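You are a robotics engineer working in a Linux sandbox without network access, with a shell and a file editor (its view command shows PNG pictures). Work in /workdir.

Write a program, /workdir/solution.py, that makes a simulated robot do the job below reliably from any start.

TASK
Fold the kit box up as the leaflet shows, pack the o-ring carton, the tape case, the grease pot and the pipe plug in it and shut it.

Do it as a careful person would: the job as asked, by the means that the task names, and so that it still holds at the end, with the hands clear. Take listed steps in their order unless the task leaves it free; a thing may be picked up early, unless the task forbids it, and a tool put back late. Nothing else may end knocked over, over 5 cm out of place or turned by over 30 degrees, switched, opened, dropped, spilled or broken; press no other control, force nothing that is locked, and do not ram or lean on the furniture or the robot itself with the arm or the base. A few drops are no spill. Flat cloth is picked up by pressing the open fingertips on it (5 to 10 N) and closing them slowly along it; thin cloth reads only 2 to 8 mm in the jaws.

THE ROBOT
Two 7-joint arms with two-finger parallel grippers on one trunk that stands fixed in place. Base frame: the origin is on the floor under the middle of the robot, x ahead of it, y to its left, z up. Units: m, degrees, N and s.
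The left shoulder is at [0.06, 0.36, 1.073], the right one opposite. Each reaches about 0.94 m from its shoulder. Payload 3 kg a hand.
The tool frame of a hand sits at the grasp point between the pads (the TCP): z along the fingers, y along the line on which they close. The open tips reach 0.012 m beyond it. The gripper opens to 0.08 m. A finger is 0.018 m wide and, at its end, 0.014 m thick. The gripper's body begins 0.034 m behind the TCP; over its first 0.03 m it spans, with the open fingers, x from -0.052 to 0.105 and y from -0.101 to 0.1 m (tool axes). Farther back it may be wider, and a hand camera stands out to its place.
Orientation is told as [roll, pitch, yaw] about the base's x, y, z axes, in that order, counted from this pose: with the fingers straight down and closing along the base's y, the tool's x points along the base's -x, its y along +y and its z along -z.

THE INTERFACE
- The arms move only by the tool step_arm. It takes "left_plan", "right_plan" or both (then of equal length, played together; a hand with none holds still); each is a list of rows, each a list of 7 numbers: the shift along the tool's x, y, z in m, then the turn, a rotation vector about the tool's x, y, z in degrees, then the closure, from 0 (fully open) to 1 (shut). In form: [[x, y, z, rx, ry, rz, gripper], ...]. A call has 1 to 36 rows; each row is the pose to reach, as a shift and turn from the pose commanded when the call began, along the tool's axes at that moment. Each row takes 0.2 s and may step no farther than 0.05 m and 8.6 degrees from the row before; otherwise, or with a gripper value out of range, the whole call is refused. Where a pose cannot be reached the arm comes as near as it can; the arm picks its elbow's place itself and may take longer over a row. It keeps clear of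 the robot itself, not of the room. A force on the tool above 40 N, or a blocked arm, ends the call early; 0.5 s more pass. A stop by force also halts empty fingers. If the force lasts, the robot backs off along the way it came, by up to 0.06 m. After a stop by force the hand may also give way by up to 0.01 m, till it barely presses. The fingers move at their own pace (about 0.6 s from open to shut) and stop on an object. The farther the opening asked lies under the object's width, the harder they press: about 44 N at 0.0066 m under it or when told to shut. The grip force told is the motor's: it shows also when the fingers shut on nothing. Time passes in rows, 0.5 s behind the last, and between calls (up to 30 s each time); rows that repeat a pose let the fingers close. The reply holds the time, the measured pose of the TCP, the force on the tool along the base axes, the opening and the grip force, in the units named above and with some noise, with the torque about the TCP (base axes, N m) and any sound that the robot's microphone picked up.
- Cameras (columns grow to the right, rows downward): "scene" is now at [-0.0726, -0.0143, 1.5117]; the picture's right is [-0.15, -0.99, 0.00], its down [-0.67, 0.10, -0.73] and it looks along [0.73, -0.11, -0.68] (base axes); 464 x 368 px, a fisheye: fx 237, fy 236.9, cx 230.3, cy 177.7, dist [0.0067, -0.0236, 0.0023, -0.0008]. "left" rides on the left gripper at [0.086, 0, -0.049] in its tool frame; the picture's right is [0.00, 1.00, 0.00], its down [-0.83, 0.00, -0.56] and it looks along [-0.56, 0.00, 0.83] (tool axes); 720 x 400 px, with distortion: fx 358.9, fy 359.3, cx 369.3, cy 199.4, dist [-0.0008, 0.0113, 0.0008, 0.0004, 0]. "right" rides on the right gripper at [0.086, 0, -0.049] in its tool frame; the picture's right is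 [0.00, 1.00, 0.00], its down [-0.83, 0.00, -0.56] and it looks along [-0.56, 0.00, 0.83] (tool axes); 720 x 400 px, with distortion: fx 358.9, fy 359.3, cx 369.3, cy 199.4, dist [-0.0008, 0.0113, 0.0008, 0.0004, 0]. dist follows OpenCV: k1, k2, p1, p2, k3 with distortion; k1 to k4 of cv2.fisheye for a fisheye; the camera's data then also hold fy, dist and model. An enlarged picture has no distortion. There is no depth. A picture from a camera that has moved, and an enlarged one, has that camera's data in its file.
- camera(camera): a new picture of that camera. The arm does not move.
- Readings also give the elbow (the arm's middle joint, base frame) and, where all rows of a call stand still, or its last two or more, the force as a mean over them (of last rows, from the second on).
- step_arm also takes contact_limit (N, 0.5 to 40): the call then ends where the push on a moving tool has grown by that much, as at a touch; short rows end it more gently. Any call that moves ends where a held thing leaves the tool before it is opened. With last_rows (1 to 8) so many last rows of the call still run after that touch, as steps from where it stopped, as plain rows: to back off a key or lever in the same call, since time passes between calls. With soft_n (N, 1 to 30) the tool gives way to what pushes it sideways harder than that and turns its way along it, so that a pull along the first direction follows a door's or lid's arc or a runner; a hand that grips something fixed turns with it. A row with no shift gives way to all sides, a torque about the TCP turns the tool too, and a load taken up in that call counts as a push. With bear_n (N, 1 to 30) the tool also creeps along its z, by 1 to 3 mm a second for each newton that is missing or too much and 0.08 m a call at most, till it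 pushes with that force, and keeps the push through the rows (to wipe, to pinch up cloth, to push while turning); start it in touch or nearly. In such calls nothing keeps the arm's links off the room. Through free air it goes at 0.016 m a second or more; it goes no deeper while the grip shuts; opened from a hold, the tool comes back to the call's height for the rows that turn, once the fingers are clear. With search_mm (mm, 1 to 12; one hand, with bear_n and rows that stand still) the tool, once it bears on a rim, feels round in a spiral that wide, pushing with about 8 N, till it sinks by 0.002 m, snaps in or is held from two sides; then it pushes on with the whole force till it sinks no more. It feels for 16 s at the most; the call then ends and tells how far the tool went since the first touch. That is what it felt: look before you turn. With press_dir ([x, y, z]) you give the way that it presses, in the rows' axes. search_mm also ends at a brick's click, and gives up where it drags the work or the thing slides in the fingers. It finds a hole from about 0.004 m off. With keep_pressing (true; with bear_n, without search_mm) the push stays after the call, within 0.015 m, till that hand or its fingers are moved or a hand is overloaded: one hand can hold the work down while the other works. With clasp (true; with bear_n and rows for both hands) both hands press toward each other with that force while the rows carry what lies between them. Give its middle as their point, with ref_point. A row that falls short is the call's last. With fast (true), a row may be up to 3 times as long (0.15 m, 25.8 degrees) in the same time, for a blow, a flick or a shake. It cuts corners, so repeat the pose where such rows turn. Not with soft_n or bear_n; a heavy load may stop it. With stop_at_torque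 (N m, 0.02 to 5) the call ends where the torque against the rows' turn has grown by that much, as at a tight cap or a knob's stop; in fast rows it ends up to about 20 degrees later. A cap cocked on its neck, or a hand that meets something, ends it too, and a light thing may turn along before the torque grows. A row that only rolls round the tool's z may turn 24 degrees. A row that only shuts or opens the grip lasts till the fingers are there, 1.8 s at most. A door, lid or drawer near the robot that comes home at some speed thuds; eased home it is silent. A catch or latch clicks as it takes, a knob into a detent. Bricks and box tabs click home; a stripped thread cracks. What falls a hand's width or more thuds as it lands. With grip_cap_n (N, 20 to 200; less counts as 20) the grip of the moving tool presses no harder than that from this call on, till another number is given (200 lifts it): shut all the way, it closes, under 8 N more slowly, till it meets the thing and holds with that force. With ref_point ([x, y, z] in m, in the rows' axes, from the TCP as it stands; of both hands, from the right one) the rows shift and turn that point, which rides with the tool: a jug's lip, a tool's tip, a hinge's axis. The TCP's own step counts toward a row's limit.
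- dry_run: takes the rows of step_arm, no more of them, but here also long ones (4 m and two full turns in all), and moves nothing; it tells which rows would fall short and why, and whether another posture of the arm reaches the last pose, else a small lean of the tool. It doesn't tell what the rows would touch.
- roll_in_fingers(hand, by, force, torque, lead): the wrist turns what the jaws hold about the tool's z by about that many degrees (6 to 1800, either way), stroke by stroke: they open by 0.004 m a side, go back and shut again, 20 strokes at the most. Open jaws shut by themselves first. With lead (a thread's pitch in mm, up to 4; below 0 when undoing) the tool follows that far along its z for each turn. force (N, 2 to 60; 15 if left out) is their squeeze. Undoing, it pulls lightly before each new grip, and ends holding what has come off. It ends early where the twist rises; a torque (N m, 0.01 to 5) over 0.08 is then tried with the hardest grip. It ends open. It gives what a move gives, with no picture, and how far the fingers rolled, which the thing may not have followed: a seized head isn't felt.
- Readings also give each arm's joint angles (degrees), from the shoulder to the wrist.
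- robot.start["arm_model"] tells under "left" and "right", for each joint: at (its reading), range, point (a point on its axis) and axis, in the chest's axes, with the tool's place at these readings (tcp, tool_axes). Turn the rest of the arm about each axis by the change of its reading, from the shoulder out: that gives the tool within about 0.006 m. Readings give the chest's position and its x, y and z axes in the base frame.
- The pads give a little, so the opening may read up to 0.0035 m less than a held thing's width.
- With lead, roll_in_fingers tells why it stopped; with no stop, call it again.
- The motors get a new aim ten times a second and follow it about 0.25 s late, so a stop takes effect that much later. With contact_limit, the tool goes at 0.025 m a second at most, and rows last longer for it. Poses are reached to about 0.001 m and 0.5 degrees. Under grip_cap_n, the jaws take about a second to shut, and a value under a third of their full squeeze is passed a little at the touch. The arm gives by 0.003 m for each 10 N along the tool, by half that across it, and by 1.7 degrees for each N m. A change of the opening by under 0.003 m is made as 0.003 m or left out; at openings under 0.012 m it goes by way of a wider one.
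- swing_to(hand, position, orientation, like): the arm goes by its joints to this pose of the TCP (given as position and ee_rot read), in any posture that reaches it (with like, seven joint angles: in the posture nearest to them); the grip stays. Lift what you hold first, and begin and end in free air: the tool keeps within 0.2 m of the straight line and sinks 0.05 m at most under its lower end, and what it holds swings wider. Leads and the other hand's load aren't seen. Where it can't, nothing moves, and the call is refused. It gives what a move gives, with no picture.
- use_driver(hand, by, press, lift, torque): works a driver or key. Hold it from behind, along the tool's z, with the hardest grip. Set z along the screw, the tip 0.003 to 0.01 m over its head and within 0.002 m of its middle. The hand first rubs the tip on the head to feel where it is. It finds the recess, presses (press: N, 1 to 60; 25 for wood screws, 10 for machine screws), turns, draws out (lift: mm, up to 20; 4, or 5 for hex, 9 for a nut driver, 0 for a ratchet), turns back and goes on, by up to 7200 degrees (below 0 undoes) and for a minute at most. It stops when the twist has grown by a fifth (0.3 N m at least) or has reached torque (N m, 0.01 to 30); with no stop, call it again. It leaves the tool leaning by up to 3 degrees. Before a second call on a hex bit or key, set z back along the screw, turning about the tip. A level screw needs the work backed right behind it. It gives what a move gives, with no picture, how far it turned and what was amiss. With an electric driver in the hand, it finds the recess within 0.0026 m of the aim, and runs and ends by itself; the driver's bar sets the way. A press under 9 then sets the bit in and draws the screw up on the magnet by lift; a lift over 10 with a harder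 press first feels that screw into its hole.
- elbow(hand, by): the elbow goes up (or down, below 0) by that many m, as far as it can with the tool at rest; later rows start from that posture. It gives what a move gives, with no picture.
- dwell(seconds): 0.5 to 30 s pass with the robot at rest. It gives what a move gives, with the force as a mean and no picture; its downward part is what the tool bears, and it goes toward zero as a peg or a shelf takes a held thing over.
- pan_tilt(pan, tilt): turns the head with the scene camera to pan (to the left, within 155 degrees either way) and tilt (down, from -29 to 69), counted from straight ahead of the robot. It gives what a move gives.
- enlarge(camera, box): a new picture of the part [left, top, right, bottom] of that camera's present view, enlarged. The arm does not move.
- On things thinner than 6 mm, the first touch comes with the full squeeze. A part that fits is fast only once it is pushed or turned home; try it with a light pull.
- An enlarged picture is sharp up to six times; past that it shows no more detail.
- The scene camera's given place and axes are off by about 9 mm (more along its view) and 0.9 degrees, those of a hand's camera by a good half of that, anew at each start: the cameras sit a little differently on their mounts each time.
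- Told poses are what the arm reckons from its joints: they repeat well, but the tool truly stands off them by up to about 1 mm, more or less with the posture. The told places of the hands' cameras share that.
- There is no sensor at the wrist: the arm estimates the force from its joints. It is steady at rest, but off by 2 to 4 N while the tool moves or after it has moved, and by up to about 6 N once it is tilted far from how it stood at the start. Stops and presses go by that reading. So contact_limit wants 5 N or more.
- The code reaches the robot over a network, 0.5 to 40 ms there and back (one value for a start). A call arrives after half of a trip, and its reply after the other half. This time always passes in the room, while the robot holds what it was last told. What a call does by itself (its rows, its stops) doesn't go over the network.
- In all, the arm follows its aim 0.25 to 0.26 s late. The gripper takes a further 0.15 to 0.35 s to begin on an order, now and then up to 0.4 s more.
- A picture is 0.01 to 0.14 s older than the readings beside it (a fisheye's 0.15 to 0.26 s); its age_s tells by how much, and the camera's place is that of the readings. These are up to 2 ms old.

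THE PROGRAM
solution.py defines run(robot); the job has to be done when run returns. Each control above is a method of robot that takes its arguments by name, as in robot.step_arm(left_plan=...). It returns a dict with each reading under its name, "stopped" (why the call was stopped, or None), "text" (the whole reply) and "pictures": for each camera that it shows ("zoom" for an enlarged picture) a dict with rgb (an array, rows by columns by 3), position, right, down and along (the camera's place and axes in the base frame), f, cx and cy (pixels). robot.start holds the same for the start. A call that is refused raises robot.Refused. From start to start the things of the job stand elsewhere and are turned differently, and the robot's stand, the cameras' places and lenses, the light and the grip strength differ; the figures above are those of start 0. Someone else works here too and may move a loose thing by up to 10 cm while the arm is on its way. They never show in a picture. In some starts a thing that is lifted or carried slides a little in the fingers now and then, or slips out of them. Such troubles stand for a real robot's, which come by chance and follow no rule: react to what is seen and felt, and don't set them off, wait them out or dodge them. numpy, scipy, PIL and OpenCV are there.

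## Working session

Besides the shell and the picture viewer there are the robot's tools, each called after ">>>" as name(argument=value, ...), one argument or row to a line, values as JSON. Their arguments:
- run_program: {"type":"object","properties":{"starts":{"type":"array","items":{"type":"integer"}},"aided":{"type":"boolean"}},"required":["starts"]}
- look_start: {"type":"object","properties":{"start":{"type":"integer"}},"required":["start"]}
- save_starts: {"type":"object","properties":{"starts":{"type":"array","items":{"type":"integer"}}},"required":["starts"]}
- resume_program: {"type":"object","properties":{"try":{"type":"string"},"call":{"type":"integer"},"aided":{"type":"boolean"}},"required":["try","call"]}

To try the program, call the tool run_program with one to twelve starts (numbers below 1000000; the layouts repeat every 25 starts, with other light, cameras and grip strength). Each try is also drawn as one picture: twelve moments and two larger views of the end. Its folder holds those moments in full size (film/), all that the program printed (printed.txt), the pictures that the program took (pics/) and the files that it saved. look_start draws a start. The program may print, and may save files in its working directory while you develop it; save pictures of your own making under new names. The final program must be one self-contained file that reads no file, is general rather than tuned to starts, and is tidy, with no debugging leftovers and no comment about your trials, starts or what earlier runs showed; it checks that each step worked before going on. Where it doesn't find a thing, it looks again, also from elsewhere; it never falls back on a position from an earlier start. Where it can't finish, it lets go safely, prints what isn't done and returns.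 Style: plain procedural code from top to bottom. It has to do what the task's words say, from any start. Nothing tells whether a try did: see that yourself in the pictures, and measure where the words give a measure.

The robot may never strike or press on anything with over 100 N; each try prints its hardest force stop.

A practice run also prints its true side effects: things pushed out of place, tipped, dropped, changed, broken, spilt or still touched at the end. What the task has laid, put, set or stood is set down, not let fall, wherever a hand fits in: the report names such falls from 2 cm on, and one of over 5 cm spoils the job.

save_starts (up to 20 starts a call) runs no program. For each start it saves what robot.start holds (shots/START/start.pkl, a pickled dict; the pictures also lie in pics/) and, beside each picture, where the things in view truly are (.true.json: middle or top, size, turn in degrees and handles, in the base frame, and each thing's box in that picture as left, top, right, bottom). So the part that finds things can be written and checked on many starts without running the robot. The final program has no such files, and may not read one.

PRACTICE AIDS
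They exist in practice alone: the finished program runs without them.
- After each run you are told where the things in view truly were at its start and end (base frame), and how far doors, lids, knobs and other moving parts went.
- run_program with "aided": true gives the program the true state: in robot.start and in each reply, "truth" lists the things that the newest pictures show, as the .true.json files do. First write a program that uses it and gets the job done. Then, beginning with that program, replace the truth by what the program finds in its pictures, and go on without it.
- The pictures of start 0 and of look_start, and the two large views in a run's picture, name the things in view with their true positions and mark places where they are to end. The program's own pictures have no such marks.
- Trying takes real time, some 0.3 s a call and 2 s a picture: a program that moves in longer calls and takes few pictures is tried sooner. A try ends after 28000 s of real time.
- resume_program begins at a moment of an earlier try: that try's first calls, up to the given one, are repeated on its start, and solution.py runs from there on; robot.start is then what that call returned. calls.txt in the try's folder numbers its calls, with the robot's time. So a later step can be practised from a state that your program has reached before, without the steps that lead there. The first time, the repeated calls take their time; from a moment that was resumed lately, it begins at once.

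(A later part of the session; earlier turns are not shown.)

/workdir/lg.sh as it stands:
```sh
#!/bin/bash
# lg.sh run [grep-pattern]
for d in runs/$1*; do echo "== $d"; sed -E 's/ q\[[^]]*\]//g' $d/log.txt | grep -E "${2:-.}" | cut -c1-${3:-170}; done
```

>>> run_program(
  starts=[412,413,414,415,416,417,418,419,420,421,422,423],
  aided=true,
)

```text
start 412: the program ran to its end; ended at 384 s after 167 calls; force stops 0; side effects: none; picture: runs/071_start412/film.png
truly, at the start (base frame, m): kit box middle [0.611, -0.109, 0.761], turned 44.0 degrees; o-ring carton middle [0.817, -0.318, 0.775], turned -49.0 degrees; kit box inside top [0.61, -0.108, 0.763], turned 44.0 degrees; tape case middle [0.877, -0.389, 0.774], turned -49.0 degrees; grease pot middle [0.754, -0.373, 0.775], turned -49.0 degrees; pipe plug middle [0.815, -0.443, 0.775], turned -34.0 degrees; outlet tailpiece middle [0.717, 0.048, 0.791], turned -159.0 degrees; outlet union nut middle [0.711, 0.065, 0.791], turned 21.0 degrees; kit box right back ear middle [0.621, 0.04, 0.761], turned to -0.0 degrees (shut 90.0, open 0.0); clear check valve middle [0.689, 0.122, 0.791], turned 21.0 degrees; kit box back wall middle [0.541, -0.036, 0.761], turned to 0.0 degrees (shut 90.0, open 0.0); kit box right side middle [0.691, -0.032, 0.761], turned to -0.0 degrees (shut 90.0, open 0.0); kit box right lid wing middle [0.545, 0.104, 0.761], turned to 0.0 degrees (shut 90.0, open 0.0); inlet union nut middle [0.667, 0.18, 0.791], turned -159.0 degrees; kit box lid middle [0.475, 0.033, 0.761], turned to -0.0 degrees (shut 90.0, open 0.0); inlet tailpiece middle [0.66, 0.197, 0.791], turned 21.0 degrees
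truly, at the end (base frame, m): kit box middle [0.583, -0.172, 0.761], turned 45.0 degrees; kit box wall top middle [0.636, -0.224, 0.81], turned to 89.2 degrees (shut 90.0, open 0.0); kit box front wall middle [0.638, -0.226, 0.786], turned to 89.4 degrees (shut 90.0, open 0.0); kit box lid flap middle [0.63, -0.218, 0.792], turned to 87.7 degrees (shut 90.0, open 0.0); kit box back wall middle [0.528, -0.118, 0.786], turned to 87.3 degrees (shut 90.0, open 0.0); kit box lid middle [0.578, -0.167, 0.811], turned to 91.8 degrees (shut 90.0, open 0.0); kit box left lid wing middle [0.525, -0.227, 0.792], turned to 96.0 degrees (shut 90.0, open 0.0); kit box right lid wing middle [0.637, -0.112, 0.792], turned to 93.8 degrees (shut 90.0, open 0.0); kit box left side middle [0.523, -0.234, 0.786], turned to 89.9 degrees (shut 90.0, open 0.0); kit box right side middle [0.644, -0.111, 0.786], turned to 89.5 degrees (shut 90.0, open 0.0); green goods tray middle [0.815, -0.38, 0.766], turned -49.0 degrees; blue parts tray middle [0.912, -0.184, 0.77], turned -43.0 degrees; outlet tailpiece middle [0.717, 0.048, 0.791], turned -159.0 degrees; outlet union nut middle [0.711, 0.065, 0.791], turned 21.0 degrees; clear check valve middle [0.689, 0.122, 0.791], turned 21.0 degrees; inlet union nut middle [0.667, 0.18, 0.791], turned -159.0 degrees
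truly, parts that move: kit box right back ear turns from 90 (shut) to 0 (open) degrees: -0 at the start, -29.1 to 89.4 on the way, 89.4 at the end; kit box back wall turns from 90 (shut) to 0 (open) degrees: 0 at the start, -0.5 to 90.5 on the way, 87.3 at the end; kit box right side turns from 90 (shut) to 0 (open) degrees: -0 at the start, -0 to 143.9 on the way, 89.5 at the end; kit box right lid wing turns from 90 (shut) to 0 (open) degrees: 0 at the start, 0 to 164.6 on the way, 93.8 at the end; kit box lid turns from 90 (shut) to 0 (open) degrees: -0 at the start, -0.2 to 92.1 on the way, 91.8 at the end; kit box front wall turns from 90 (shut) to 0 (open) degrees: 0 at the start, 0 to 90.4 on the way, 89.4 at the end; kit box wall top turns from 90 (shut) to 0 (open) degrees: 0 at the start, 0 to 97.8 on the way, 89.2 at the end; kit box inner wall turns from 90 (shut) to 0 (open) degrees: 0 at the start, 0 to 104.6 on the way, 89.9 at the end
The box is folded, packed and shut.

start 413: the program ran to its end; ended at 409 s after 183 calls; force stops 0; side effects: none; picture: runs/071_start413/film.png
truly, at the start (base frame, m): kit box middle [0.643, -0.031, 0.761], turned 42.0 degrees; o-ring carton middle [0.851, -0.254, 0.775], turned -57.0 degrees; kit box inside top [0.642, -0.03, 0.763], turned 42.0 degrees; tape case middle [0.901, -0.333, 0.774], turned -57.0 degrees; grease pot middle [0.781, -0.3, 0.775], turned -57.0 degrees; pipe plug middle [0.832, -0.378, 0.775], turned -42.0 degrees; kit box lid middle [0.511, 0.114, 0.761], turned to -0.0 degrees (shut 90.0, open 0.0); kit box left lid wing middle [0.435, 0.048, 0.761], turned to 0.0 degrees (shut 90.0, open 0.0); kit box back wall middle [0.575, 0.043, 0.761], turned to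 0.0 degrees (shut 90.0, open 0.0); kit box lid flap middle [0.45, 0.181, 0.761], turned to 0.0 degrees (shut 90.0, open 0.0); kit box left back ear middle [0.494, -0.032, 0.761], turned to -0.0 degrees (shut 90.0, open 0.0); kit box right lid wing middle [0.583, 0.184, 0.761], turned to 0.0 degrees (shut 90.0, open 0.0); kit box right back ear middle [0.657, 0.117, 0.761], turned to -0.0 degrees (shut 90.0, open 0.0); kit box left side middle [0.562, -0.106, 0.761], turned to -0.0 degrees (shut 90.0, open 0.0); clear check valve middle [0.724, 0.158, 0.791], turned 21.0 degrees; inlet union nut middle [0.702, 0.215, 0.791], turned -159.0 degrees
truly, at the end (base frame, m): kit box middle [0.618, -0.133, 0.761], turned 44.0 degrees; kit box wall top middle [0.669, -0.185, 0.81], turned to 89.6 degrees (shut 90.0, open 0.0); kit box front wall middle [0.672, -0.188, 0.786], turned to 89.4 degrees (shut 90.0, open 0.0); kit box lid flap middle [0.663, -0.179, 0.79], turned to 87.2 degrees (shut 90.0, open 0.0); kit box lid middle [0.613, -0.128, 0.81], turned to 92.4 degrees (shut 90.0, open 0.0); kit box back wall middle [0.563, -0.077, 0.786], turned to 87.4 degrees (shut 90.0, open 0.0); kit box left lid wing middle [0.558, -0.186, 0.792], turned to 97.0 degrees (shut 90.0, open 0.0); kit box right lid wing middle [0.673, -0.073, 0.791], turned to 93.9 degrees (shut 90.0, open 0.0); kit box right side middle [0.68, -0.072, 0.786], turned to 89.6 degrees (shut 90.0, open 0.0); kit box left side middle [0.556, -0.193, 0.786], turned to 90.0 degrees (shut 90.0, open 0.0); green goods tray middle [0.841, -0.315, 0.766], turned -57.0 degrees; blue parts tray middle [0.948, -0.148, 0.77], turned -43.0 degrees; outlet tailpiece middle [0.753, 0.083, 0.791], turned -159.0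 degrees; outlet union nut middle [0.746, 0.101, 0.791], turned 21.0 degrees; clear check valve middle [0.724, 0.158, 0.791], turned 21.0 degrees; inlet union nut middle [0.702, 0.215, 0.791], turned -159.0 degrees
truly, parts that move: kit box lid turns from 90 (shut) to 0 (open) degrees: -0 at the start, -0.1 to 92.4 on the way, 92.4 at the end; kit box left lid wing turns from 90 (shut) to 0 (open) degrees: 0 at the start, 0 to 168.2 on the way, 97 at the end; kit box back wall turns from 90 (shut) to 0 (open) degrees: 0 at the start, -0.6 to 90.5 on the way, 87.4 at the end; kit box lid flap turns from 90 (shut) to 0 (open) degrees: 0 at the start, 0 to 96.3 on the way, 87.2 at the end; kit box left back ear turns from 90 (shut) to 0 (open) degrees: -0 at the start, -35.9 to 90.1 on the way, 89.4 at the end; kit box right lid wing turns from 90 (shut) to 0 (open) degrees: 0 at the start, 0 to 164.2 on the way, 93.9 at the end; kit box right back ear turns from 90 (shut) to 0 (open) degrees: -0 at the start, -28 to 89.4 on the way, 89.4 at the end; kit box left side turns from 90 (shut) to 0 (open) degrees: -0 at the start, -0 to 149.9 on the way, 90 at the end
The box is folded, packed and shut.

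start 414: the program ran to its end; ended at 418 s after 187 calls; force stops 0; side effects: none; picture: runs/071_start414/film.png
truly, at the start (base frame, m): kit box middle [0.666, -0.031, 0.761], turned 74.0 degrees; o-ring carton middle [0.869, -0.23, 0.775], turned -45.0 degrees; kit box inside top [0.664, -0.03, 0.763], turned 74.0 degrees; tape case middle [0.933, -0.298, 0.774], turned -45.0 degrees; grease pot middle [0.81, -0.29, 0.775], turned -45.0 degrees; pipe plug middle [0.875, -0.356, 0.775], turned -30.0 degrees; kit box right back ear middle [0.6, 0.103, 0.761], turned to -0.0 degrees (shut 90.0, open 0.0); outlet tailpiece middle [0.753, 0.154, 0.791], turned -159.0 degrees; outlet union nut middle [0.746, 0.172, 0.791], turned 21.0 degrees; kit box right side middle [0.696, 0.076, 0.761], turned to -0.0 degrees (shut 90.0, open 0.0); kit box right lid wing middle [0.502, 0.121, 0.761], turned to 0.0 degrees (shut 90.0, open 0.0); clear check valve middle [0.724, 0.229, 0.791], turned 21.0 degrees; kit box back wall middle [0.569, -0.003, 0.761], turned to 0.0 degrees (shut 90.0, open 0.0); kit box lid middle [0.477, 0.024, 0.761], turned to -0.0 degrees (shut 90.0, open 0.0); kit box left back ear middle [0.539, -0.109, 0.761], turned to 0.0 degrees (shut 90.0, open 0.0); inlet union nut middle [0.702, 0.286, 0.791], turned -159.0 degrees
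truly, at the end (base frame, m): kit box middle [0.627, -0.073, 0.761], turned 44.0 degrees; kit box wall top middle [0.678, -0.127, 0.81], turned to 88.9 degrees (shut 90.0, open 0.0); kit box front wall middle [0.68, -0.129, 0.786], turned to 89.4 degrees (shut 90.0, open 0.0); kit box lid flap middle [0.672, -0.121, 0.79], turned to 87.0 degrees (shut 90.0, open 0.0); kit box lid middle [0.623, -0.068, 0.809], turned to 92.6 degrees (shut 90.0, open 0.0); kit box back wall middle [0.574, -0.017, 0.786], turned to 87.4 degrees (shut 90.0, open 0.0); kit box left lid wing middle [0.567, -0.126, 0.791], turned to 95.8 degrees (shut 90.0, open 0.0); kit box right lid wing middle [0.683, -0.015, 0.791], turned to 94.7 degrees (shut 90.0, open 0.0); kit box left side middle [0.565, -0.133, 0.786], turned to 89.9 degrees (shut 90.0, open 0.0); kit box right side middle [0.69, -0.014, 0.786], turned to 89.5 degrees (shut 90.0, open 0.0); green goods tray middle [0.871, -0.292, 0.766], turned -45.0 degrees; blue parts tray middle [0.948, -0.077, 0.77], turned -43.0 degrees; outlet tailpiece middle [0.753, 0.154, 0.791], turned -159.0 degrees; outlet union nut middle [0.746, 0.172, 0.791], turned 21.0 degrees; clear check valve middle [0.724, 0.229, 0.791], turned 21.0 degrees; inlet union nut middle [0.702, 0.286, 0.791], turned -159.0 degrees
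truly, parts that move: kit box right back ear turns from 90 (shut) to 0 (open) degrees: -0 at the start, -29 to 89.4 on the way, 89.4 at the end; kit box right side turns from 90 (shut) to 0 (open) degrees: -0 at the start, -0 to 144.2 on the way, 89.5 at the end; kit box right lid wing turns from 90 (shut) to 0 (open) degrees: 0 at the start, 0 to 165.2 on the way, 94.7 at the end; kit box back wall turns from 90 (shut) to 0 (open) degrees: 0 at the start, -0.6 to 90.5 on the way, 87.4 at the end; kit box lid turns from 90 (shut) to 0 (open) degrees: -0 at the start, -0.1 to 92.6 on the way, 92.6 at the end; kit box left back ear turns from 90 (shut) to 0 (open) degrees: 0 at the start, -31.6 to 90.1 on the way, 89.4 at the end; kit box front wall turns from 90 (shut) to 0 (open) degrees: 0 at the start, 0 to 90.3 on the way, 89.4 at the end; kit box wall top turns from 90 (shut) to 0 (open) degrees: 0 at the start, 0 to 97.6 on the way, 88.9 at the end
The box is folded, packed and shut.

start 415: the program ran to its end; ended at 392 s after 167 calls; force stops 0; side effects: none; picture: runs/071_start415/film.png
truly, at the start (base frame, m): kit box middle [0.621, -0.054, 0.761], turned 53.0 degrees; o-ring carton middle [0.851, -0.284, 0.775], turned -46.0 degrees; kit box inside top [0.62, -0.053, 0.763], turned 53.0 degrees; tape case middle [0.915, -0.352, 0.774], turned -46.0 degrees; grease pot middle [0.791, -0.343, 0.775], turned -46.0 degrees; pipe plug middle [0.856, -0.41, 0.775], turned -31.0 degrees; kit box back wall middle [0.54, 0.006, 0.761], turned to 0.0 degrees (shut 90.0, open 0.0); kit box lid middle [0.463, 0.063, 0.761], turned to -0.0 degrees (shut 90.0, open 0.0); kit box right back ear middle [0.606, 0.095, 0.761], turned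 to -0.0 degrees (shut 90.0, open 0.0); kit box right lid wing middle [0.521, 0.145, 0.761], turned to 0.0 degrees (shut 90.0, open 0.0); kit box left back ear middle [0.475, -0.083, 0.761], turned to -0.0 degrees (shut 90.0, open 0.0); kit box left lid wing middle [0.401, -0.016, 0.761], turned to 0.0 degrees (shut 90.0, open 0.0); kit box lid flap middle [0.39, 0.117, 0.761], turned to 0.0 degrees (shut 90.0, open 0.0); kit box right side middle [0.687, 0.035, 0.761], turned to -0.0 degrees (shut 90.0, open 0.0); kit box left side middle [0.555, -0.143, 0.761], turned to -0.0 degrees (shut 90.0, open 0.0); outlet union nut middle [0.746, 0.101, 0.791], turned 21.0 degrees
truly, at the end (base frame, m): kit box middle [0.62, -0.139, 0.761], turned 45.0 degrees; kit box wall top middle [0.672, -0.191, 0.81], turned to 89.3 degrees (shut 90.0, open 0.0); kit box front wall middle [0.674, -0.193, 0.786], turned to 89.4 degrees (shut 90.0, open 0.0); kit box lid flap middle [0.666, -0.185, 0.792], turned to 87.6 degrees (shut 90.0, open 0.0); kit box back wall middle [0.565, -0.083, 0.786], turned to 87.3 degrees (shut 90.0, open 0.0); kit box lid middle [0.615, -0.133, 0.81], turned to 91.9 degrees (shut 90.0, open 0.0); kit box left lid wing middle [0.56, -0.192, 0.792], turned to 96.6 degrees (shut 90.0, open 0.0); kit box right lid wing middle [0.675, -0.079, 0.792], turned to 93.7 degrees (shut 90.0, open 0.0); kit box left side middle [0.558, -0.199, 0.786], turned to 90.1 degrees (shut 90.0, open 0.0); kit box right side middle [0.682, -0.078, 0.786], turned to 89.5 degrees (shut 90.0, open 0.0); green goods tray middle [0.853, -0.346, 0.766], turned -46.0 degrees; blue parts tray middle [0.948, -0.148, 0.77], turned -43.0 degrees; outlet tailpiece middle [0.753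, 0.084, 0.791], turned -159.0 degrees; outlet union nut middle [0.746, 0.101, 0.791], turned 21.0 degrees; clear check valve middle [0.724, 0.158, 0.791], turned 21.0 degrees; inlet union nut middle [0.702, 0.215, 0.791], turned -159.0 degrees
truly, parts that move: kit box back wall turns from 90 (shut) to 0 (open) degrees: 0 at the start, -0.5 to 90.5 on the way, 87.3 at the end; kit box lid turns from 90 (shut) to 0 (open) degrees: -0 at the start, -0 to 92.1 on the way, 91.9 at the end; kit box right back ear turns from 90 (shut) to 0 (open) degrees: -0 at the start, -28.4 to 89.4 on the way, 89.4 at the end; kit box right lid wing turns from 90 (shut) to 0 (open) degrees: 0 at the start, 0 to 164.2 on the way, 93.7 at the end; kit box left back ear turns from 90 (shut) to 0 (open) degrees: -0 at the start, -30.8 to 90.1 on the way, 89.4 at the end; kit box left lid wing turns from 90 (shut) to 0 (open) degrees: 0 at the start, 0 to 165.4 on the way, 96.6 at the end; kit box lid flap turns from 90 (shut) to 0 (open) degrees: 0 at the start, 0 to 97.4 on the way, 87.6 at the end; kit box right side turns from 90 (shut) to 0 (open) degrees: -0 at the start, -0 to 142.9 on the way, 89.5 at the end
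The box is folded, packed and shut.

start 416: the program ran to its end; ended at 389 s after 171 calls; force stops 0; side effects: none; picture: runs/071_start416/film.png
truly, at the start (base frame, m): kit box middle [0.643, 0.01, 0.761], turned 68.0 degrees; o-ring carton middle [0.848, -0.205, 0.775], turned -43.0 degrees; kit box inside top [0.642, 0.011, 0.763], turned 68.0 degrees; tape case middle [0.915, -0.27, 0.774], turned -43.0 degrees; grease pot middle [0.791, -0.266, 0.775], turned -43.0 degrees; pipe plug middle [0.858, -0.33, 0.775], turned -28.0 degrees; kit box right back ear middle [0.593, 0.15, 0.761], turned to -0.0 degrees (shut 90.0, open 0.0); kit box right lid wing middle [0.497, 0.179, 0.761], turned to 0.0 degrees (shut 90.0, open 0.0); clear check valve middle [0.724, 0.229, 0.791], turned 21.0 degrees; kit box back wall middle [0.55, 0.048, 0.761], turned to 0.0 degrees (shut 90.0, open 0.0); outlet union nut middle [0.746, 0.172, 0.791], turned 21.0 degrees; inlet union nut middle [0.702, 0.286, 0.791], turned -159.0 degrees; kit box right side middle [0.685, 0.112, 0.761], turned to -0.0 degrees (shut 90.0, open 0.0); outlet tailpiece middle [0.753, 0.154, 0.791], turned -159.0 degrees; inlet tailpiece middle [0.695, 0.303, 0.791], turned 21.0 degrees; kit box lid middle [0.462, 0.085, 0.761], turned to -0.0 degrees (shut 90.0, open 0.0)
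truly, at the end (base frame, m): kit box middle [0.621, -0.067, 0.761], turned 45.0 degrees; kit box wall top middle [0.672, -0.12, 0.81], turned to 88.9 degrees (shut 90.0, open 0.0); kit box front wall middle [0.675, -0.122, 0.786], turned to 89.4 degrees (shut 90.0, open 0.0); kit box lid flap middle [0.666, -0.114, 0.792], turned to 87.7 degrees (shut 90.0, open 0.0); kit box back wall middle [0.566, -0.012, 0.786], turned to 87.3 degrees (shut 90.0, open 0.0); kit box lid middle [0.616, -0.062, 0.811], turned to 91.8 degrees (shut 90.0, open 0.0); kit box left lid wing middle [0.561, -0.121, 0.792], turned to 94.9 degrees (shut 90.0, open 0.0); kit box right lid wing middle [0.675, -0.008, 0.792], turned to 95.5 degrees (shut 90.0, open 0.0); kit box left side middle [0.559, -0.128, 0.786], turned to 90.0 degrees (shut 90.0, open 0.0); kit box right side middle [0.682, -0.006, 0.786], turned to 89.5 degrees (shut 90.0, open 0.0); green goods tray middle [0.852, -0.267, 0.766], turned -43.0 degrees; blue parts tray middle [0.948, -0.077, 0.77], turned -43.0 degrees; outlet tailpiece middle [0.753, 0.154, 0.791], turned -159.0 degrees; outlet union nut middle [0.746, 0.172, 0.791], turned 21.0 degrees; clear check valve middle [0.724, 0.229, 0.791], turned 21.0 degrees; inlet union nut middle [0.702, 0.286, 0.791], turned -159.0 degrees
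truly, parts that move: kit box right back ear turns from 90 (shut) to 0 (open) degrees: -0 at the start, -28.8 to 89.4 on the way, 89.4 at the end; kit box right lid wing turns from 90 (shut) to 0 (open) degrees: 0 at the start, 0 to 164.8 on the way, 95.5 at the end; kit box back wall turns from 90 (shut) to 0 (open) degrees: 0 at the start, -0.1 to 90.5 on the way, 87.3 at the end; kit box right side turns from 90 (shut) to 0 (open) degrees: -0 at the start, -0 to 144 on the way, 89.5 at the end; kit box lid turns from 90 (shut) to 0 (open) degrees: -0 at the start, -0 to 92.1 on the way, 91.8 at the end; kit box front wall turns from 90 (shut) to 0 (open) degrees: 0 at the start, 0 to 90.4 on the way, 89.4 at the end; kit box wall top turns from 90 (shut) to 0 (open) degrees: 0 at the start, 0 to 97.8 on the way, 88.9 at the end; kit box inner wall turns from 90 (shut) to 0 (open) degrees: 0 at the start, 0 to 109.2 on the way, 90.3 at the end
The box is folded, packed and shut.

start 417: the program ran to its end; ended at 389 s after 171 calls; force stops 0; side effects: none; picture: runs/071_start417/film.png
truly, at the start (base frame, m): kit box middle [0.648, 0.025, 0.761], turned 58.0 degrees; o-ring carton middle [0.849, -0.308, 0.775], turned 139.0 degrees; kit box inside top [0.647, 0.026, 0.763], turned 58.0 degrees; tape case middle [0.78, -0.246, 0.774], turned 139.0 degrees; grease pot middle [0.904, -0.244, 0.775], turned 139.0 degrees; pipe plug middle [0.834, -0.184, 0.775], turned 154.0 degrees; outlet tailpiece middle [0.753, 0.154, 0.791], turned -159.0 degrees; outlet union nut middle [0.746, 0.172, 0.791], turned 21.0 degrees; kit box right side middle [0.707, 0.119, 0.761], turned to -0.0 degrees (shut 90.0, open 0.0); kit box right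 back ear middle [0.622, 0.172, 0.761], turned to -0.0 degrees (shut 90.0, open 0.0); clear check valve middle [0.724, 0.229, 0.791], turned 21.0 degrees; kit box back wall middle [0.563, 0.078, 0.761], turned to 0.0 degrees (shut 90.0, open 0.0); inlet union nut middle [0.702, 0.286, 0.791], turned -159.0 degrees; kit box right lid wing middle [0.533, 0.216, 0.761], turned to 0.0 degrees (shut 90.0, open 0.0); kit box right front ear middle [0.794, 0.064, 0.761], turned to 0.0 degrees (shut 90.0, open 0.0); inlet tailpiece middle [0.695, 0.303, 0.791], turned 21.0 degrees
truly, at the end (base frame, m): kit box middle [0.62, -0.063, 0.761], turned 45.0 degrees; kit box wall top middle [0.672, -0.115, 0.81], turned to 87.8 degrees (shut 90.0, open 0.0); kit box front wall middle [0.674, -0.117, 0.786], turned to 89.4 degrees (shut 90.0, open 0.0); kit box lid flap middle [0.666, -0.109, 0.79], turned to 87.2 degrees (shut 90.0, open 0.0); kit box inner wall middle [0.669, -0.112, 0.786], turned to 91.4 degrees (shut 90.0, open 0.0); kit box lid middle [0.615, -0.058, 0.81], turned to 92.4 degrees (shut 90.0, open 0.0); kit box back wall middle [0.565, -0.008, 0.786], turned to 87.4 degrees (shut 90.0, open 0.0); kit box left lid wing middle [0.56, -0.117, 0.792], turned to 95.6 degrees (shut 90.0, open 0.0); kit box right lid wing middle [0.673, -0.003, 0.792], turned to 95.8 degrees (shut 90.0, open 0.0); kit box left side middle [0.559, -0.124, 0.786], turned to 90.1 degrees (shut 90.0, open 0.0); kit box right side middle [0.681, -0.001, 0.786], turned to 89.5 degrees (shut 90.0, open 0.0); green goods tray middle [0.843, -0.247, 0.766], turned 139.0 degrees; blue parts tray middle [0.948, -0.077, 0.77], turned -43.0 degrees; outlet tailpiece middle [0.753, 0.154,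 0.791], turned -159.0 degrees; outlet union nut middle [0.746, 0.172, 0.791], turned 21.0 degrees; clear check valve middle [0.724, 0.229, 0.791], turned 21.0 degrees
truly, parts that move: kit box right side turns from 90 (shut) to 0 (open) degrees: -0 at the start, -0 to 144.5 on the way, 89.5 at the end; kit box right back ear turns from 90 (shut) to 0 (open) degrees: -0 at the start, -29 to 89.4 on the way, 89.4 at the end; kit box back wall turns from 90 (shut) to 0 (open) degrees: 0 at the start, -0.4 to 90.5 on the way, 87.4 at the end; kit box right lid wing turns from 90 (shut) to 0 (open) degrees: 0 at the start, 0 to 165.3 on the way, 95.8 at the end; kit box right front ear turns from 90 (shut) to 0 (open) degrees: 0 at the start, -31.6 to 89.9 on the way, 89.6 at the end; kit box lid turns from 90 (shut) to 0 (open) degrees: -0 at the start, -0 to 92.4 on the way, 92.4 at the end; kit box front wall turns from 90 (shut) to 0 (open) degrees: 0 at the start, 0 to 90.4 on the way, 89.4 at the end; kit box wall top turns from 90 (shut) to 0 (open) degrees: 0 at the start, 0 to 97.8 on the way, 87.8 at the end
The box is folded, packed and shut.

start 418: the program ran to its end; ended at 423 s after 187 calls; force stops 0; side effects: none; picture: runs/071_start418/film.png
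truly, at the start (base frame, m): kit box middle [0.628, -0.022, 0.761], turned 37.0 degrees; o-ring carton middle [0.866, -0.221, 0.775], turned -35.0 degrees; kit box inside top [0.627, -0.021, 0.763], turned 37.0 degrees; tape case middle [0.941, -0.277, 0.774], turned -35.0 degrees; grease pot middle [0.818, -0.29, 0.775], turned -35.0 degrees; pipe plug middle [0.894, -0.343, 0.775], turned -20.0 degrees; kit box left lid wing middle [0.429, 0.078, 0.761], turned to 0.0 degrees (shut 90.0, open 0.0); kit box left back ear middle [0.48, -0.007, 0.761], turned to -0.0 degrees (shut 90.0, open 0.0); kit box lid middle [0.511, 0.135, 0.761], turned to -0.0 degrees (shut 90.0, open 0.0); kit box left front ear middle [0.6, -0.17, 0.761], turned to 0.0 degrees (shut 90.0, open 0.0); kit box back wall middle [0.568, 0.059, 0.761], turned to 0.0 degrees (shut 90.0, open 0.0); kit box lid flap middle [0.457, 0.209, 0.761], turned to 0.0 degrees (shut 90.0, open 0.0); kit box left side middle [0.539, -0.088, 0.761], turned to -0.0 degrees (shut 90.0, open 0.0); kit box right lid wing middle [0.59, 0.198, 0.761], turned to 0.0 degrees (shut 90.0, open 0.0); kit box right back ear middle [0.657, 0.124, 0.761], turned to -0.0 degrees (shut 90.0, open 0.0); kit box front wall middle [0.688, -0.103, 0.761], turned to 0.0 degrees (shut 90.0, open 0.0)
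truly, at the end (base frame, m): kit box middle [0.619, -0.06, 0.761], turned 45.0 degrees; kit box wall top middle [0.671, -0.112, 0.81], turned to 88.4 degrees (shut 90.0, open 0.0); kit box front wall middle [0.673, -0.114, 0.786], turned to 89.4 degrees (shut 90.0, open 0.0); kit box lid flap middle [0.665, -0.106, 0.788], turned to 86.4 degrees (shut 90.0, open 0.0); kit box lid middle [0.614, -0.055, 0.809], turned to 93.3 degrees (shut 90.0, open 0.0); kit box back wall middle [0.563, -0.006, 0.786], turned to 87.4 degrees (shut 90.0, open 0.0); kit box left lid wing middle [0.559, -0.114, 0.79], turned to 96.0 degrees (shut 90.0, open 0.0); kit box left side middle [0.558, -0.122, 0.786], turned to 89.8 degrees (shut 90.0, open 0.0); kit box right lid wing middle [0.672, 0.0, 0.79], turned to 94.0 degrees (shut 90.0, open 0.0); kit box right side middle [0.68, 0.001, 0.786], turned to 89.6 degrees (shut 90.0, open 0.0); green goods tray middle [0.879, -0.281, 0.766], turned -35.0 degrees; blue parts tray middle [0.948, -0.077, 0.77], turned -43.0 degrees; outlet tailpiece middle [0.753, 0.154, 0.791], turned -159.0 degrees; outlet union nut middle [0.746, 0.172, 0.791], turned 21.0 degrees; clear check valve middle [0.724, 0.229, 0.791], turned 21.0 degrees; inlet union nut middle [0.702, 0.286, 0.791], turned -159.0 degrees
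truly, parts that move: kit box left lid wing turns from 90 (shut) to 0 (open) degrees: 0 at the start, 0 to 165.4 on the way, 96 at the end; kit box left back ear turns from 90 (shut) to 0 (open) degrees: -0 at the start, -30.1 to 90.1 on the way, 89.4 at the end; kit box lid turns from 90 (shut) to 0 (open) degrees: -0 at the start, -0 to 93.3 on the way, 93.3 at the end; kit box left front ear turns from 90 (shut) to 0 (open) degrees: 0 at the start, -29.8 to 91.6 on the way, 89.6 at the end; kit box back wall turns from 90 (shut) to 0 (open) degrees: 0 at the start, -0.2 to 90.5 on the way, 87.4 at the end; kit box lid flap turns from 90 (shut) to 0 (open) degrees: 0 at the start, 0 to 95.5 on the way, 86.4 at the end; kit box left side turns from 90 (shut) to 0 (open) degrees: -0 at the start, -0 to 148.3 on the way, 89.8 at the end; kit box right lid wing turns from 90 (shut) to 0 (open) degrees: 0 at the start, 0 to 164.9 on the way, 94 at the end
The box is folded, packed and shut.

start 419: the program ran to its end; ended at 399 s after 168 calls; force stops 1, the hardest at 40 N; side effects: none; picture: runs/071_start419/film.png
truly, at the start (base frame, m): kit box middle [0.618, 0.033, 0.761], turned 25.0 degrees; o-ring carton middle [0.875, -0.22, 0.775], turned -44.0 degrees; kit box inside top [0.617, 0.035, 0.763], turned 25.0 degrees; tape case middle [0.941, -0.286, 0.774], turned -44.0 degrees; grease pot middle [0.817, -0.28, 0.775], turned -44.0 degrees; pipe plug middle [0.884, -0.345, 0.775], turned -29.0 degrees; kit box left back ear middle [0.476, 0.078, 0.761], turned to -0.0 degrees (shut 90.0, open 0.0); kit box back wall middle [0.576, 0.125, 0.761], turned to 0.0 degrees (shut 90.0, open 0.0); kit box left front ear middle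 [0.56, -0.106, 0.761], turned to 0.0 degrees (shut 90.0, open 0.0); kit box left lid wing middle [0.444, 0.172, 0.761], turned to 0.0 degrees (shut 90.0, open 0.0); kit box lid middle [0.536, 0.212, 0.761], turned to -0.0 degrees (shut 90.0, open 0.0); kit box left side middle [0.517, -0.013, 0.761], turned to -0.0 degrees (shut 90.0, open 0.0); kit box right back ear middle [0.677, 0.17, 0.761], turned to -0.0 degrees (shut 90.0, open 0.0); kit box right lid wing middle [0.626, 0.256, 0.761], turned to 0.0 degrees (shut 90.0, open 0.0); kit box lid flap middle [0.498, 0.294, 0.761], turned to 0.0 degrees (shut 90.0, open 0.0); clear check valve middle [0.724, 0.229, 0.791], turned 21.0 degrees
truly, at the end (base frame, m): kit box middle [0.636, -0.066, 0.761], turned 46.0 degrees; kit box wall top middle [0.689, -0.117, 0.81], turned to 88.9 degrees (shut 90.0, open 0.0); kit box front wall middle [0.692, -0.119, 0.786], turned to 89.4 degrees (shut 90.0, open 0.0); kit box lid middle [0.631, -0.061, 0.807], turned to 94.4 degrees (shut 90.0, open 0.0); kit box back wall middle [0.58, -0.012, 0.786], turned to 87.5 degrees (shut 90.0, open 0.0); kit box left lid wing middle [0.578, -0.121, 0.789], turned to 96.6 degrees (shut 90.0, open 0.0); kit box left side middle [0.576, -0.128, 0.786], turned to 90.0 degrees (shut 90.0, open 0.0); kit box right lid wing middle [0.688, -0.005, 0.789], turned to 95.1 degrees (shut 90.0, open 0.0); kit box right side middle [0.696, -0.003, 0.786], turned to 89.7 degrees (shut 90.0, open 0.0); green goods tray middle [0.879, -0.281, 0.766], turned -44.0 degrees; blue parts tray middle [0.948, -0.077, 0.77], turned -43.0 degrees; outlet tailpiece middle [0.753, 0.154, 0.791], turned -159.0 degrees; outlet union nut middle [0.746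, 0.172, 0.791], turned 21.0 degrees; clear check valve middle [0.724, 0.229, 0.791], turned 21.0 degrees; inlet union nut middle [0.702, 0.286, 0.791], turned -159.0 degrees
truly, parts that move: kit box left back ear turns from 90 (shut) to 0 (open) degrees: -0 at the start, -33.1 to 90.1 on the way, 89.4 at the end; kit box back wall turns from 90 (shut) to 0 (open) degrees: 0 at the start, -0.3 to 90.6 on the way, 87.5 at the end; kit box left front ear turns from 90 (shut) to 0 (open) degrees: 0 at the start, -33.1 to 91.1 on the way, 89.6 at the end; kit box left lid wing turns from 90 (shut) to 0 (open) degrees: 0 at the start, 0 to 167.8 on the way, 96.6 at the end; kit box lid turns from 90 (shut) to 0 (open) degrees: -0 at the start, -0 to 94.4 on the way, 94.4 at the end; kit box left side turns from 90 (shut) to 0 (open) degrees: -0 at the start, -0 to 149.1 on the way, 90 at the end; kit box right back ear turns from 90 (shut) to 0 (open) degrees: -0 at the start, -28.4 to 89.4 on the way, 89.4 at the end; kit box right lid wing turns from 90 (shut) to 0 (open) degrees: 0 at the start, 0 to 164.6 on the way, 95.1 at the end
The box is folded, packed and shut.

start 420: the program ran to its end; ended at 388 s after 167 calls; force stops 0; side effects: none; picture: runs/071_start420/film.png
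truly, at the start (base frame, m): kit box middle [0.622, 0.048, 0.761], turned 62.0 degrees; o-ring carton middle [0.833, -0.199, 0.775], turned -55.0 degrees; kit box inside top [0.62, 0.049, 0.763], turned 62.0 degrees; tape case middle [0.885, -0.276, 0.774], turned -55.0 degrees; grease pot middle [0.764, -0.248, 0.775], turned -55.0 degrees; pipe plug middle [0.818, -0.324, 0.775], turned -40.0 degrees; kit box right back ear middle [0.584, 0.193, 0.761], turned to -0.0 degrees (shut 90.0, open 0.0); kit box back wall middle [0.533, 0.095, 0.761], turned to 0.0 degrees (shut 90.0, open 0.0); kit box right side middle [0.673, 0.146, 0.761], turned to -0.0 degrees (shut 90.0, open 0.0); kit box right lid wing middle [0.492, 0.23, 0.761], turned to 0.0 degrees (shut 90.0, open 0.0); kit box lid middle [0.448, 0.14, 0.761], turned to -0.0 degrees (shut 90.0, open 0.0); clear check valve middle [0.724, 0.228, 0.791], turned 21.0 degrees; outlet union nut middle [0.746, 0.171, 0.791], turned 21.0 degrees; outlet tailpiece middle [0.753, 0.154, 0.791], turned -159.0 degrees; inlet union nut middle [0.702, 0.286, 0.791], turned -159.0 degrees; inlet tailpiece middle [0.696, 0.303, 0.791], turned 21.0 degrees
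truly, at the end (base frame, m): kit box middle [0.622, -0.064, 0.761], turned 46.0 degrees; kit box wall top middle [0.675, -0.115, 0.81], turned to 89.2 degrees (shut 90.0, open 0.0); kit box front wall middle [0.678, -0.117, 0.786], turned to 89.4 degrees (shut 90.0, open 0.0); kit box lid flap middle [0.669, -0.109, 0.792], turned to 87.7 degrees (shut 90.0, open 0.0); kit box back wall middle [0.566, -0.01, 0.786], turned to 87.3 degrees (shut 90.0, open 0.0); kit box lid middle [0.617, -0.059, 0.811], turned to 91.8 degrees (shut 90.0, open 0.0); kit box left lid wing middle [0.564, -0.119, 0.792], turned to 96.3 degrees (shut 90.0, open 0.0); kit box right lid wing middle [0.674, -0.003, 0.792], turned to 95.6 degrees (shut 90.0, open 0.0); kit box left side middle [0.562, -0.127, 0.786], turned to 90.0 degrees (shut 90.0, open 0.0); kit box right side middle [0.682, -0.001, 0.786], turned to 89.7 degrees (shut 90.0, open 0.0); green goods tray middle [0.825, -0.26, 0.766], turned -55.0 degrees; blue parts tray middle [0.948, -0.078, 0.77], turned -43.0 degrees; outlet tailpiece middle [0.753, 0.154, 0.791], turned -159.0 degrees; outlet union nut middle [0.746, 0.171, 0.791], turned 21.0 degrees; clear check valve middle [0.724, 0.228, 0.791], turned 21.0 degrees; inlet union nut middle [0.702, 0.286, 0.791], turned -159.0 degrees
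truly, parts that move: kit box right back ear turns from 90 (shut) to 0 (open) degrees: -0 at the start, -29 to 89.4 on the way, 89.4 at the end; kit box back wall turns from 90 (shut) to 0 (open) degrees: 0 at the start, -0.4 to 90.5 on the way, 87.3 at the end; kit box right side turns from 90 (shut) to 0 (open) degrees: -0 at the start, -0 to 144.2 on the way, 89.7 at the end; kit box right lid wing turns from 90 (shut) to 0 (open) degrees: 0 at the start, 0 to 164.8 on the way, 95.6 at the end; kit box lid turns from 90 (shut) to 0 (open) degrees: -0 at the start, -0.1 to 92.1 on the way, 91.8 at the end; kit box front wall turns from 90 (shut) to 0 (open) degrees: 0 at the start, 0 to 90.4 on the way, 89.4 at the end; kit box wall top turns from 90 (shut) to 0 (open) degrees: 0 at the start, 0 to 97.8 on the way, 89.2 at the end; kit box inner wall turns from 90 (shut) to 0 (open) degrees: 0 at the start, 0 to 109.2 on the way, 89.9 at the end
The box is folded, packed and shut.

start 421: the program ran to its end; ended at 398 s after 167 calls; force stops 0; side effects: none; picture: runs/071_start421/film.png
truly, at the start (base frame, m): kit box middle [0.631, -0.063, 0.761], turned 33.0 degrees; o-ring carton middle [0.858, -0.275, 0.775], turned -39.0 degrees; kit box inside top [0.63, -0.062, 0.763], turned 33.0 degrees; tape case middle [0.929, -0.334, 0.774], turned -39.0 degrees; grease pot middle [0.805, -0.34, 0.775], turned -39.0 degrees; pipe plug middle [0.878, -0.398, 0.775], turned -24.0 degrees; kit box lid middle [0.525, 0.101, 0.761], turned to -0.0 degrees (shut 90.0, open 0.0); kit box right lid wing middle [0.607, 0.158, 0.761], turned to 0.0 degrees (shut 90.0, open 0.0); clear check valve middle [0.724, 0.158, 0.791], turned 21.0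 degrees; kit box back wall middle [0.577, 0.021, 0.761], turned to 0.0 degrees (shut 90.0, open 0.0); inlet union nut middle [0.702, 0.215, 0.791], turned -159.0 degrees; kit box right back ear middle [0.67, 0.081, 0.761], turned to -0.0 degrees (shut 90.0, open 0.0); outlet union nut middle [0.746, 0.101, 0.791], turned 21.0 degrees; inlet tailpiece middle [0.696, 0.232, 0.791], turned 21.0 degrees; outlet tailpiece middle [0.753, 0.083, 0.791], turned -159.0 degrees; kit box lid flap middle [0.475, 0.178, 0.761], turned to 0.0 degrees (shut 90.0, open 0.0)
truly, at the end (base frame, m): kit box middle [0.62, -0.134, 0.761], turned 47.0 degrees; kit box wall top middle [0.674, -0.184, 0.81], turned to 89.1 degrees (shut 90.0, open 0.0); kit box front wall middle [0.676, -0.186, 0.786], turned to 89.4 degrees (shut 90.0, open 0.0); kit box lid flap middle [0.668, -0.178, 0.788], turned to 86.4 degrees (shut 90.0, open 0.0); kit box lid middle [0.615, -0.129, 0.809], turned to 93.3 degrees (shut 90.0, open 0.0); kit box back wall middle [0.564, -0.08, 0.786], turned to 87.4 degrees (shut 90.0, open 0.0); kit box left lid wing middle [0.562, -0.189, 0.79], turned to 96.2 degrees (shut 90.0, open 0.0); kit box left side middle [0.561, -0.197, 0.786], turned to 90.2 degrees (shut 90.0, open 0.0); kit box right lid wing middle [0.673, -0.072, 0.79], turned to 94.0 degrees (shut 90.0, open 0.0); kit box right side middle [0.68, -0.071, 0.786], turned to 89.6 degrees (shut 90.0, open 0.0); green goods tray middle [0.867, -0.336, 0.766], turned -39.0 degrees; blue parts tray middle [0.948, -0.148, 0.77], turned -43.0 degrees; outlet tailpiece middle [0.753, 0.083, 0.791], turned -159.0 degrees; outlet union nut middle [0.746, 0.101, 0.791], turned 21.0 degrees; clear check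 valve middle [0.724, 0.158, 0.791], turned 21.0 degrees; inlet union nut middle [0.702, 0.215, 0.791], turned -159.0 degrees
truly, parts that move: kit box lid turns from 90 (shut) to 0 (open) degrees: -0 at the start, -0 to 93.3 on the way, 93.3 at the end; kit box right lid wing turns from 90 (shut) to 0 (open) degrees: 0 at the start, 0 to 164.9 on the way, 94 at the end; kit box back wall turns from 90 (shut) to 0 (open) degrees: 0 at the start, -0.2 to 90.5 on the way, 87.4 at the end; kit box right back ear turns from 90 (shut) to 0 (open) degrees: -0 at the start, -28.8 to 89.4 on the way, 89.4 at the end; kit box lid flap turns from 90 (shut) to 0 (open) degrees: 0 at the start, 0 to 98.8 on the way, 86.4 at the end; kit box front wall turns from 90 (shut) to 0 (open) degrees: 0 at the start, 0 to 90.4 on the way, 89.4 at the end; kit box wall top turns from 90 (shut) to 0 (open) degrees: 0 at the start, 0 to 97.7 on the way, 89.1 at the end; kit box inner wall turns from 90 (shut) to 0 (open) degrees: 0 at the start, 0 to 109.3 on the way, 90.1 at the end
The box is folded, packed and shut.

start 422: the program ran to its end; ended at 374 s after 163 calls; force stops 0; side effects: none; picture: runs/071_start422/film.png
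truly, at the start (base frame, m): kit box middle [0.541, -0.153, 0.761], turned 44.0 degrees; o-ring carton middle [0.706, -0.42, 0.775], turned 51.0 degrees; kit box inside top [0.54, -0.152, 0.763], turned 44.0 degrees; tape case middle [0.767, -0.35, 0.774], turned 51.0 degrees; grease pot middle [0.771, -0.474, 0.775], turned 51.0 degrees; pipe plug middle [0.83, -0.402, 0.775], turned 66.0 degrees; kit box right back ear middle [0.551, -0.004, 0.761], turned to -0.0 degrees (shut 90.0, open 0.0); outlet union nut middle [0.675, 0.03, 0.791], turned 21.0 degrees; clear check valve middle [0.653, 0.087, 0.791], turned 21.0 degrees; outlet tailpiece middle [0.682, 0.013, 0.791], turned -159.0 degrees; kit box right lid wing middle [0.475, 0.06, 0.761], turned to 0.0 degrees (shut 90.0, open 0.0); kit box back wall middle [0.471, -0.081, 0.761], turned to 0.0 degrees (shut 90.0, open 0.0); kit box right side middle [0.621, -0.076, 0.761], turned to -0.0 degrees (shut 90.0, open 0.0); inlet union nut middle [0.631, 0.144, 0.791], turned -159.0 degrees; inlet tailpiece middle [0.625, 0.162, 0.791], turned 21.0 degrees; kit box lid middle [0.405, -0.012, 0.761], turned to -0.0 degrees (shut 90.0, open 0.0)
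truly, at the end (base frame, m): kit box middle [0.545, -0.209, 0.761], turned 46.0 degrees; kit box wall top middle [0.598, -0.26, 0.81], turned to 89.0 degrees (shut 90.0, open 0.0); kit box front wall middle [0.6, -0.262, 0.786], turned to 89.4 degrees (shut 90.0, open 0.0); kit box lid flap middle [0.592, -0.254, 0.791], turned to 87.4 degrees (shut 90.0, open 0.0); kit box lid middle [0.54, -0.204, 0.81], turned to 92.1 degrees (shut 90.0, open 0.0); kit box back wall middle [0.489, -0.155, 0.786], turned to 87.3 degrees (shut 90.0, open 0.0); kit box left lid wing middle [0.486, -0.264, 0.792], turned to 95.3 degrees (shut 90.0, open 0.0); kit box right lid wing middle [0.598, -0.148, 0.792], turned to 94.1 degrees (shut 90.0, open 0.0); kit box left side middle [0.485, -0.271, 0.786], turned to 90.2 degrees (shut 90.0, open 0.0); kit box right side middle [0.605, -0.146, 0.786], turned to 89.5 degrees (shut 90.0, open 0.0); green goods tray middle [0.767, -0.412, 0.766], turned 51.0 degrees; blue parts tray middle [0.877, -0.219, 0.77], turned -43.0 degrees; outlet tailpiece middle [0.682, 0.013, 0.791], turned -159.0 degrees; outlet union nut middle [0.675, 0.03, 0.791], turned 21.0 degrees; inlet union nut middle [0.631, 0.144, 0.791], turned -159.0 degrees; inlet tailpiece middle [0.625, 0.162, 0.791], turned 21.0 degrees
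truly, parts that move: kit box right back ear turns from 90 (shut) to 0 (open) degrees: -0 at the start, -28.6 to 89.4 on the way, 89.4 at the end; kit box right lid wing turns from 90 (shut) to 0 (open) degrees: 0 at the start, 0 to 164.9 on the way, 94.1 at the end; kit box back wall turns from 90 (shut) to 0 (open) degrees: 0 at the start, -0.3 to 90.5 on the way, 87.3 at the end; kit box right side turns from 90 (shut) to 0 (open) degrees: -0 at the start, -0 to 144 on the way, 89.5 at the end; kit box lid turns from 90 (shut) to 0 (open) degrees: -0 at the start, -0.1 to 92.1 on the way, 92.1 at the end; kit box front wall turns from 90 (shut) to 0 (open) degrees: 0 at the start, 0 to 90.4 on the way, 89.4 at the end; kit box wall top turns from 90 (shut) to 0 (open) degrees: 0 at the start, 0 to 97.6 on the way, 89 at the end; kit box lid flap turns from 90 (shut) to 0 (open) degrees: 0 at the start, 0 to 99.8 on the way, 87.4 at the end
The box is folded, packed and shut.

start 423: the program ran to its end; ended at 394 s after 168 calls; force stops 0; side effects: none; picture: runs/071_start423/film.png
truly, at the start (base frame, m): kit box middle [0.614, 0.039, 0.761], turned 30.0 degrees; o-ring carton middle [0.829, -0.318, 0.775], turned 122.0 degrees; kit box inside top [0.613, 0.04, 0.763], turned 30.0 degrees; tape case middle [0.782, -0.238, 0.774], turned 122.0 degrees; grease pot middle [0.901, -0.274, 0.775], turned 122.0 degrees; pipe plug middle [0.852, -0.195, 0.775], turned 137.0 degrees; kit box back wall middle [0.564, 0.126, 0.761], turned to 0.0 degrees (shut 90.0, open 0.0); kit box right back ear middle [0.66, 0.181, 0.761], turned to -0.0 degrees (shut 90.0, open 0.0); clear check valve middle [0.724, 0.229, 0.791], turned 21.0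 degrees; kit box lid middle [0.516, 0.209, 0.761], turned to -0.0 degrees (shut 90.0, open 0.0); outlet union nut middle [0.746, 0.172, 0.791], turned 21.0 degrees; kit box right lid wing middle [0.602, 0.262, 0.761], turned to 0.0 degrees (shut 90.0, open 0.0); outlet tailpiece middle [0.753, 0.154, 0.791], turned -159.0 degrees; inlet union nut middle [0.702, 0.286, 0.791], turned -159.0 degrees; inlet tailpiece middle [0.695, 0.303, 0.791], turned 21.0 degrees; kit box right side middle [0.71, 0.094, 0.761], turned to -0.0 degrees (shut 90.0, open 0.0)
truly, at the end (base frame, m): kit box middle [0.622, -0.062, 0.761], turned 45.0 degrees; kit box wall top middle [0.674, -0.114, 0.81], turned to 88.7 degrees (shut 90.0, open 0.0); kit box front wall middle [0.677, -0.116, 0.786], turned to 89.4 degrees (shut 90.0, open 0.0); kit box lid flap middle [0.668, -0.108, 0.789], turned to 86.8 degrees (shut 90.0, open 0.0); kit box back wall middle [0.567, -0.007, 0.786], turned to 87.4 degrees (shut 90.0, open 0.0); kit box lid middle [0.617, -0.057, 0.809], turned to 92.9 degrees (shut 90.0, open 0.0); kit box left lid wing middle [0.563, -0.116, 0.791], turned to 97.0 degrees (shut 90.0, open 0.0); kit box left side middle [0.561, -0.123, 0.786], turned to 90.0 degrees (shut 90.0, open 0.0); kit box right lid wing middle [0.676, -0.002, 0.791], turned to 94.4 degrees (shut 90.0, open 0.0); kit box right side middle [0.683, 0.0, 0.786], turned to 89.5 degrees (shut 90.0, open 0.0); green goods tray middle [0.841, -0.258, 0.766], turned 122.0 degrees; blue parts tray middle [0.948, -0.077, 0.77], turned -43.0 degrees; outlet tailpiece middle [0.753, 0.154, 0.791], turned -159.0 degrees; outlet union nut middle [0.746, 0.172, 0.791], turned 21.0 degrees; clear check valve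 middle [0.724, 0.229, 0.791], turned 21.0 degrees; inlet union nut middle [0.702, 0.286, 0.791], turned -159.0 degrees
truly, parts that move: kit box back wall turns from 90 (shut) to 0 (open) degrees: 0 at the start, -0.2 to 90.5 on the way, 87.4 at the end; kit box right back ear turns from 90 (shut) to 0 (open) degrees: -0 at the start, -28.9 to 89.4 on the way, 89.4 at the end; kit box lid turns from 90 (shut) to 0 (open) degrees: -0 at the start, -0 to 92.9 on the way, 92.9 at the end; kit box right lid wing turns from 90 (shut) to 0 (open) degrees: 0 at the start, 0 to 164.6 on the way, 94.4 at the end; kit box right side turns from 90 (shut) to 0 (open) degrees: -0 at the start, -0 to 144.2 on the way, 89.5 at the end; kit box front wall turns from 90 (shut) to 0 (open) degrees: 0 at the start, 0 to 90.4 on the way, 89.4 at the end; kit box wall top turns from 90 (shut) to 0 (open) degrees: 0 at the start, 0 to 97.6 on the way, 88.7 at the end; kit box inner wall turns from 90 (shut) to 0 (open) degrees: 0 at the start, 0 to 107.2 on the way, 90.4 at the end
The box is folded, packed and shut.
```

```bash
cd /workdir; ./lg.sh 071 "TROUBLE|STOP|REFUSED|Traceback|! [^h]|thud" 200
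```

```text
== runs/071_start412
   STOP stopped in row 5 (right hand): the force on the tool changed by as much as was asked; the commanded pose now lies on the row's line, as far along as the tool go
   STOP stopped in row 5 (right hand): the force on the tool changed by as much as was asked; the commanded pose now lies on the row's line, as far along as the tool go
   STOP stopped in row 5 (right hand): the force on the tool changed by as much as was asked; the commanded pose now lies on the row's line, as far along as the tool go
== runs/071_start413
TROUBLE 137 the grease pot is not in the fingers
== runs/071_start414
TROUBLE 95 the flap did not come off the table
== runs/071_start415
   STOP stopped in row 5 (right hand): the force on the tool changed by as much as was asked; the commanded pose now lies on the row's line, as far along as the tool go
== runs/071_start416
== runs/071_start417
== runs/071_start418
TROUBLE 95 the flap does not stand
== runs/071_start419
   STOP stopped in row 11 (right hand): the force on the tool passed its limit at 40 N (the readings are from after the stop); the commanded pose is now the measured on
== runs/071_start420
   STOP stopped in row 5 (right hand): the force on the tool changed by as much as was asked; the commanded pose now lies on the row's line, as far along as the tool go
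== runs/071_start421
== runs/071_start422
   STOP stopped in row 5 (right hand): the force on the tool changed by as much as was asked; the commanded pose now lies on the row's line, as far along as the tool go
   STOP stopped in row 5 (right hand): the force on the tool changed by as much as was asked; the commanded pose now lies on the row's line, as far along as the tool go
== runs/071_start423
```

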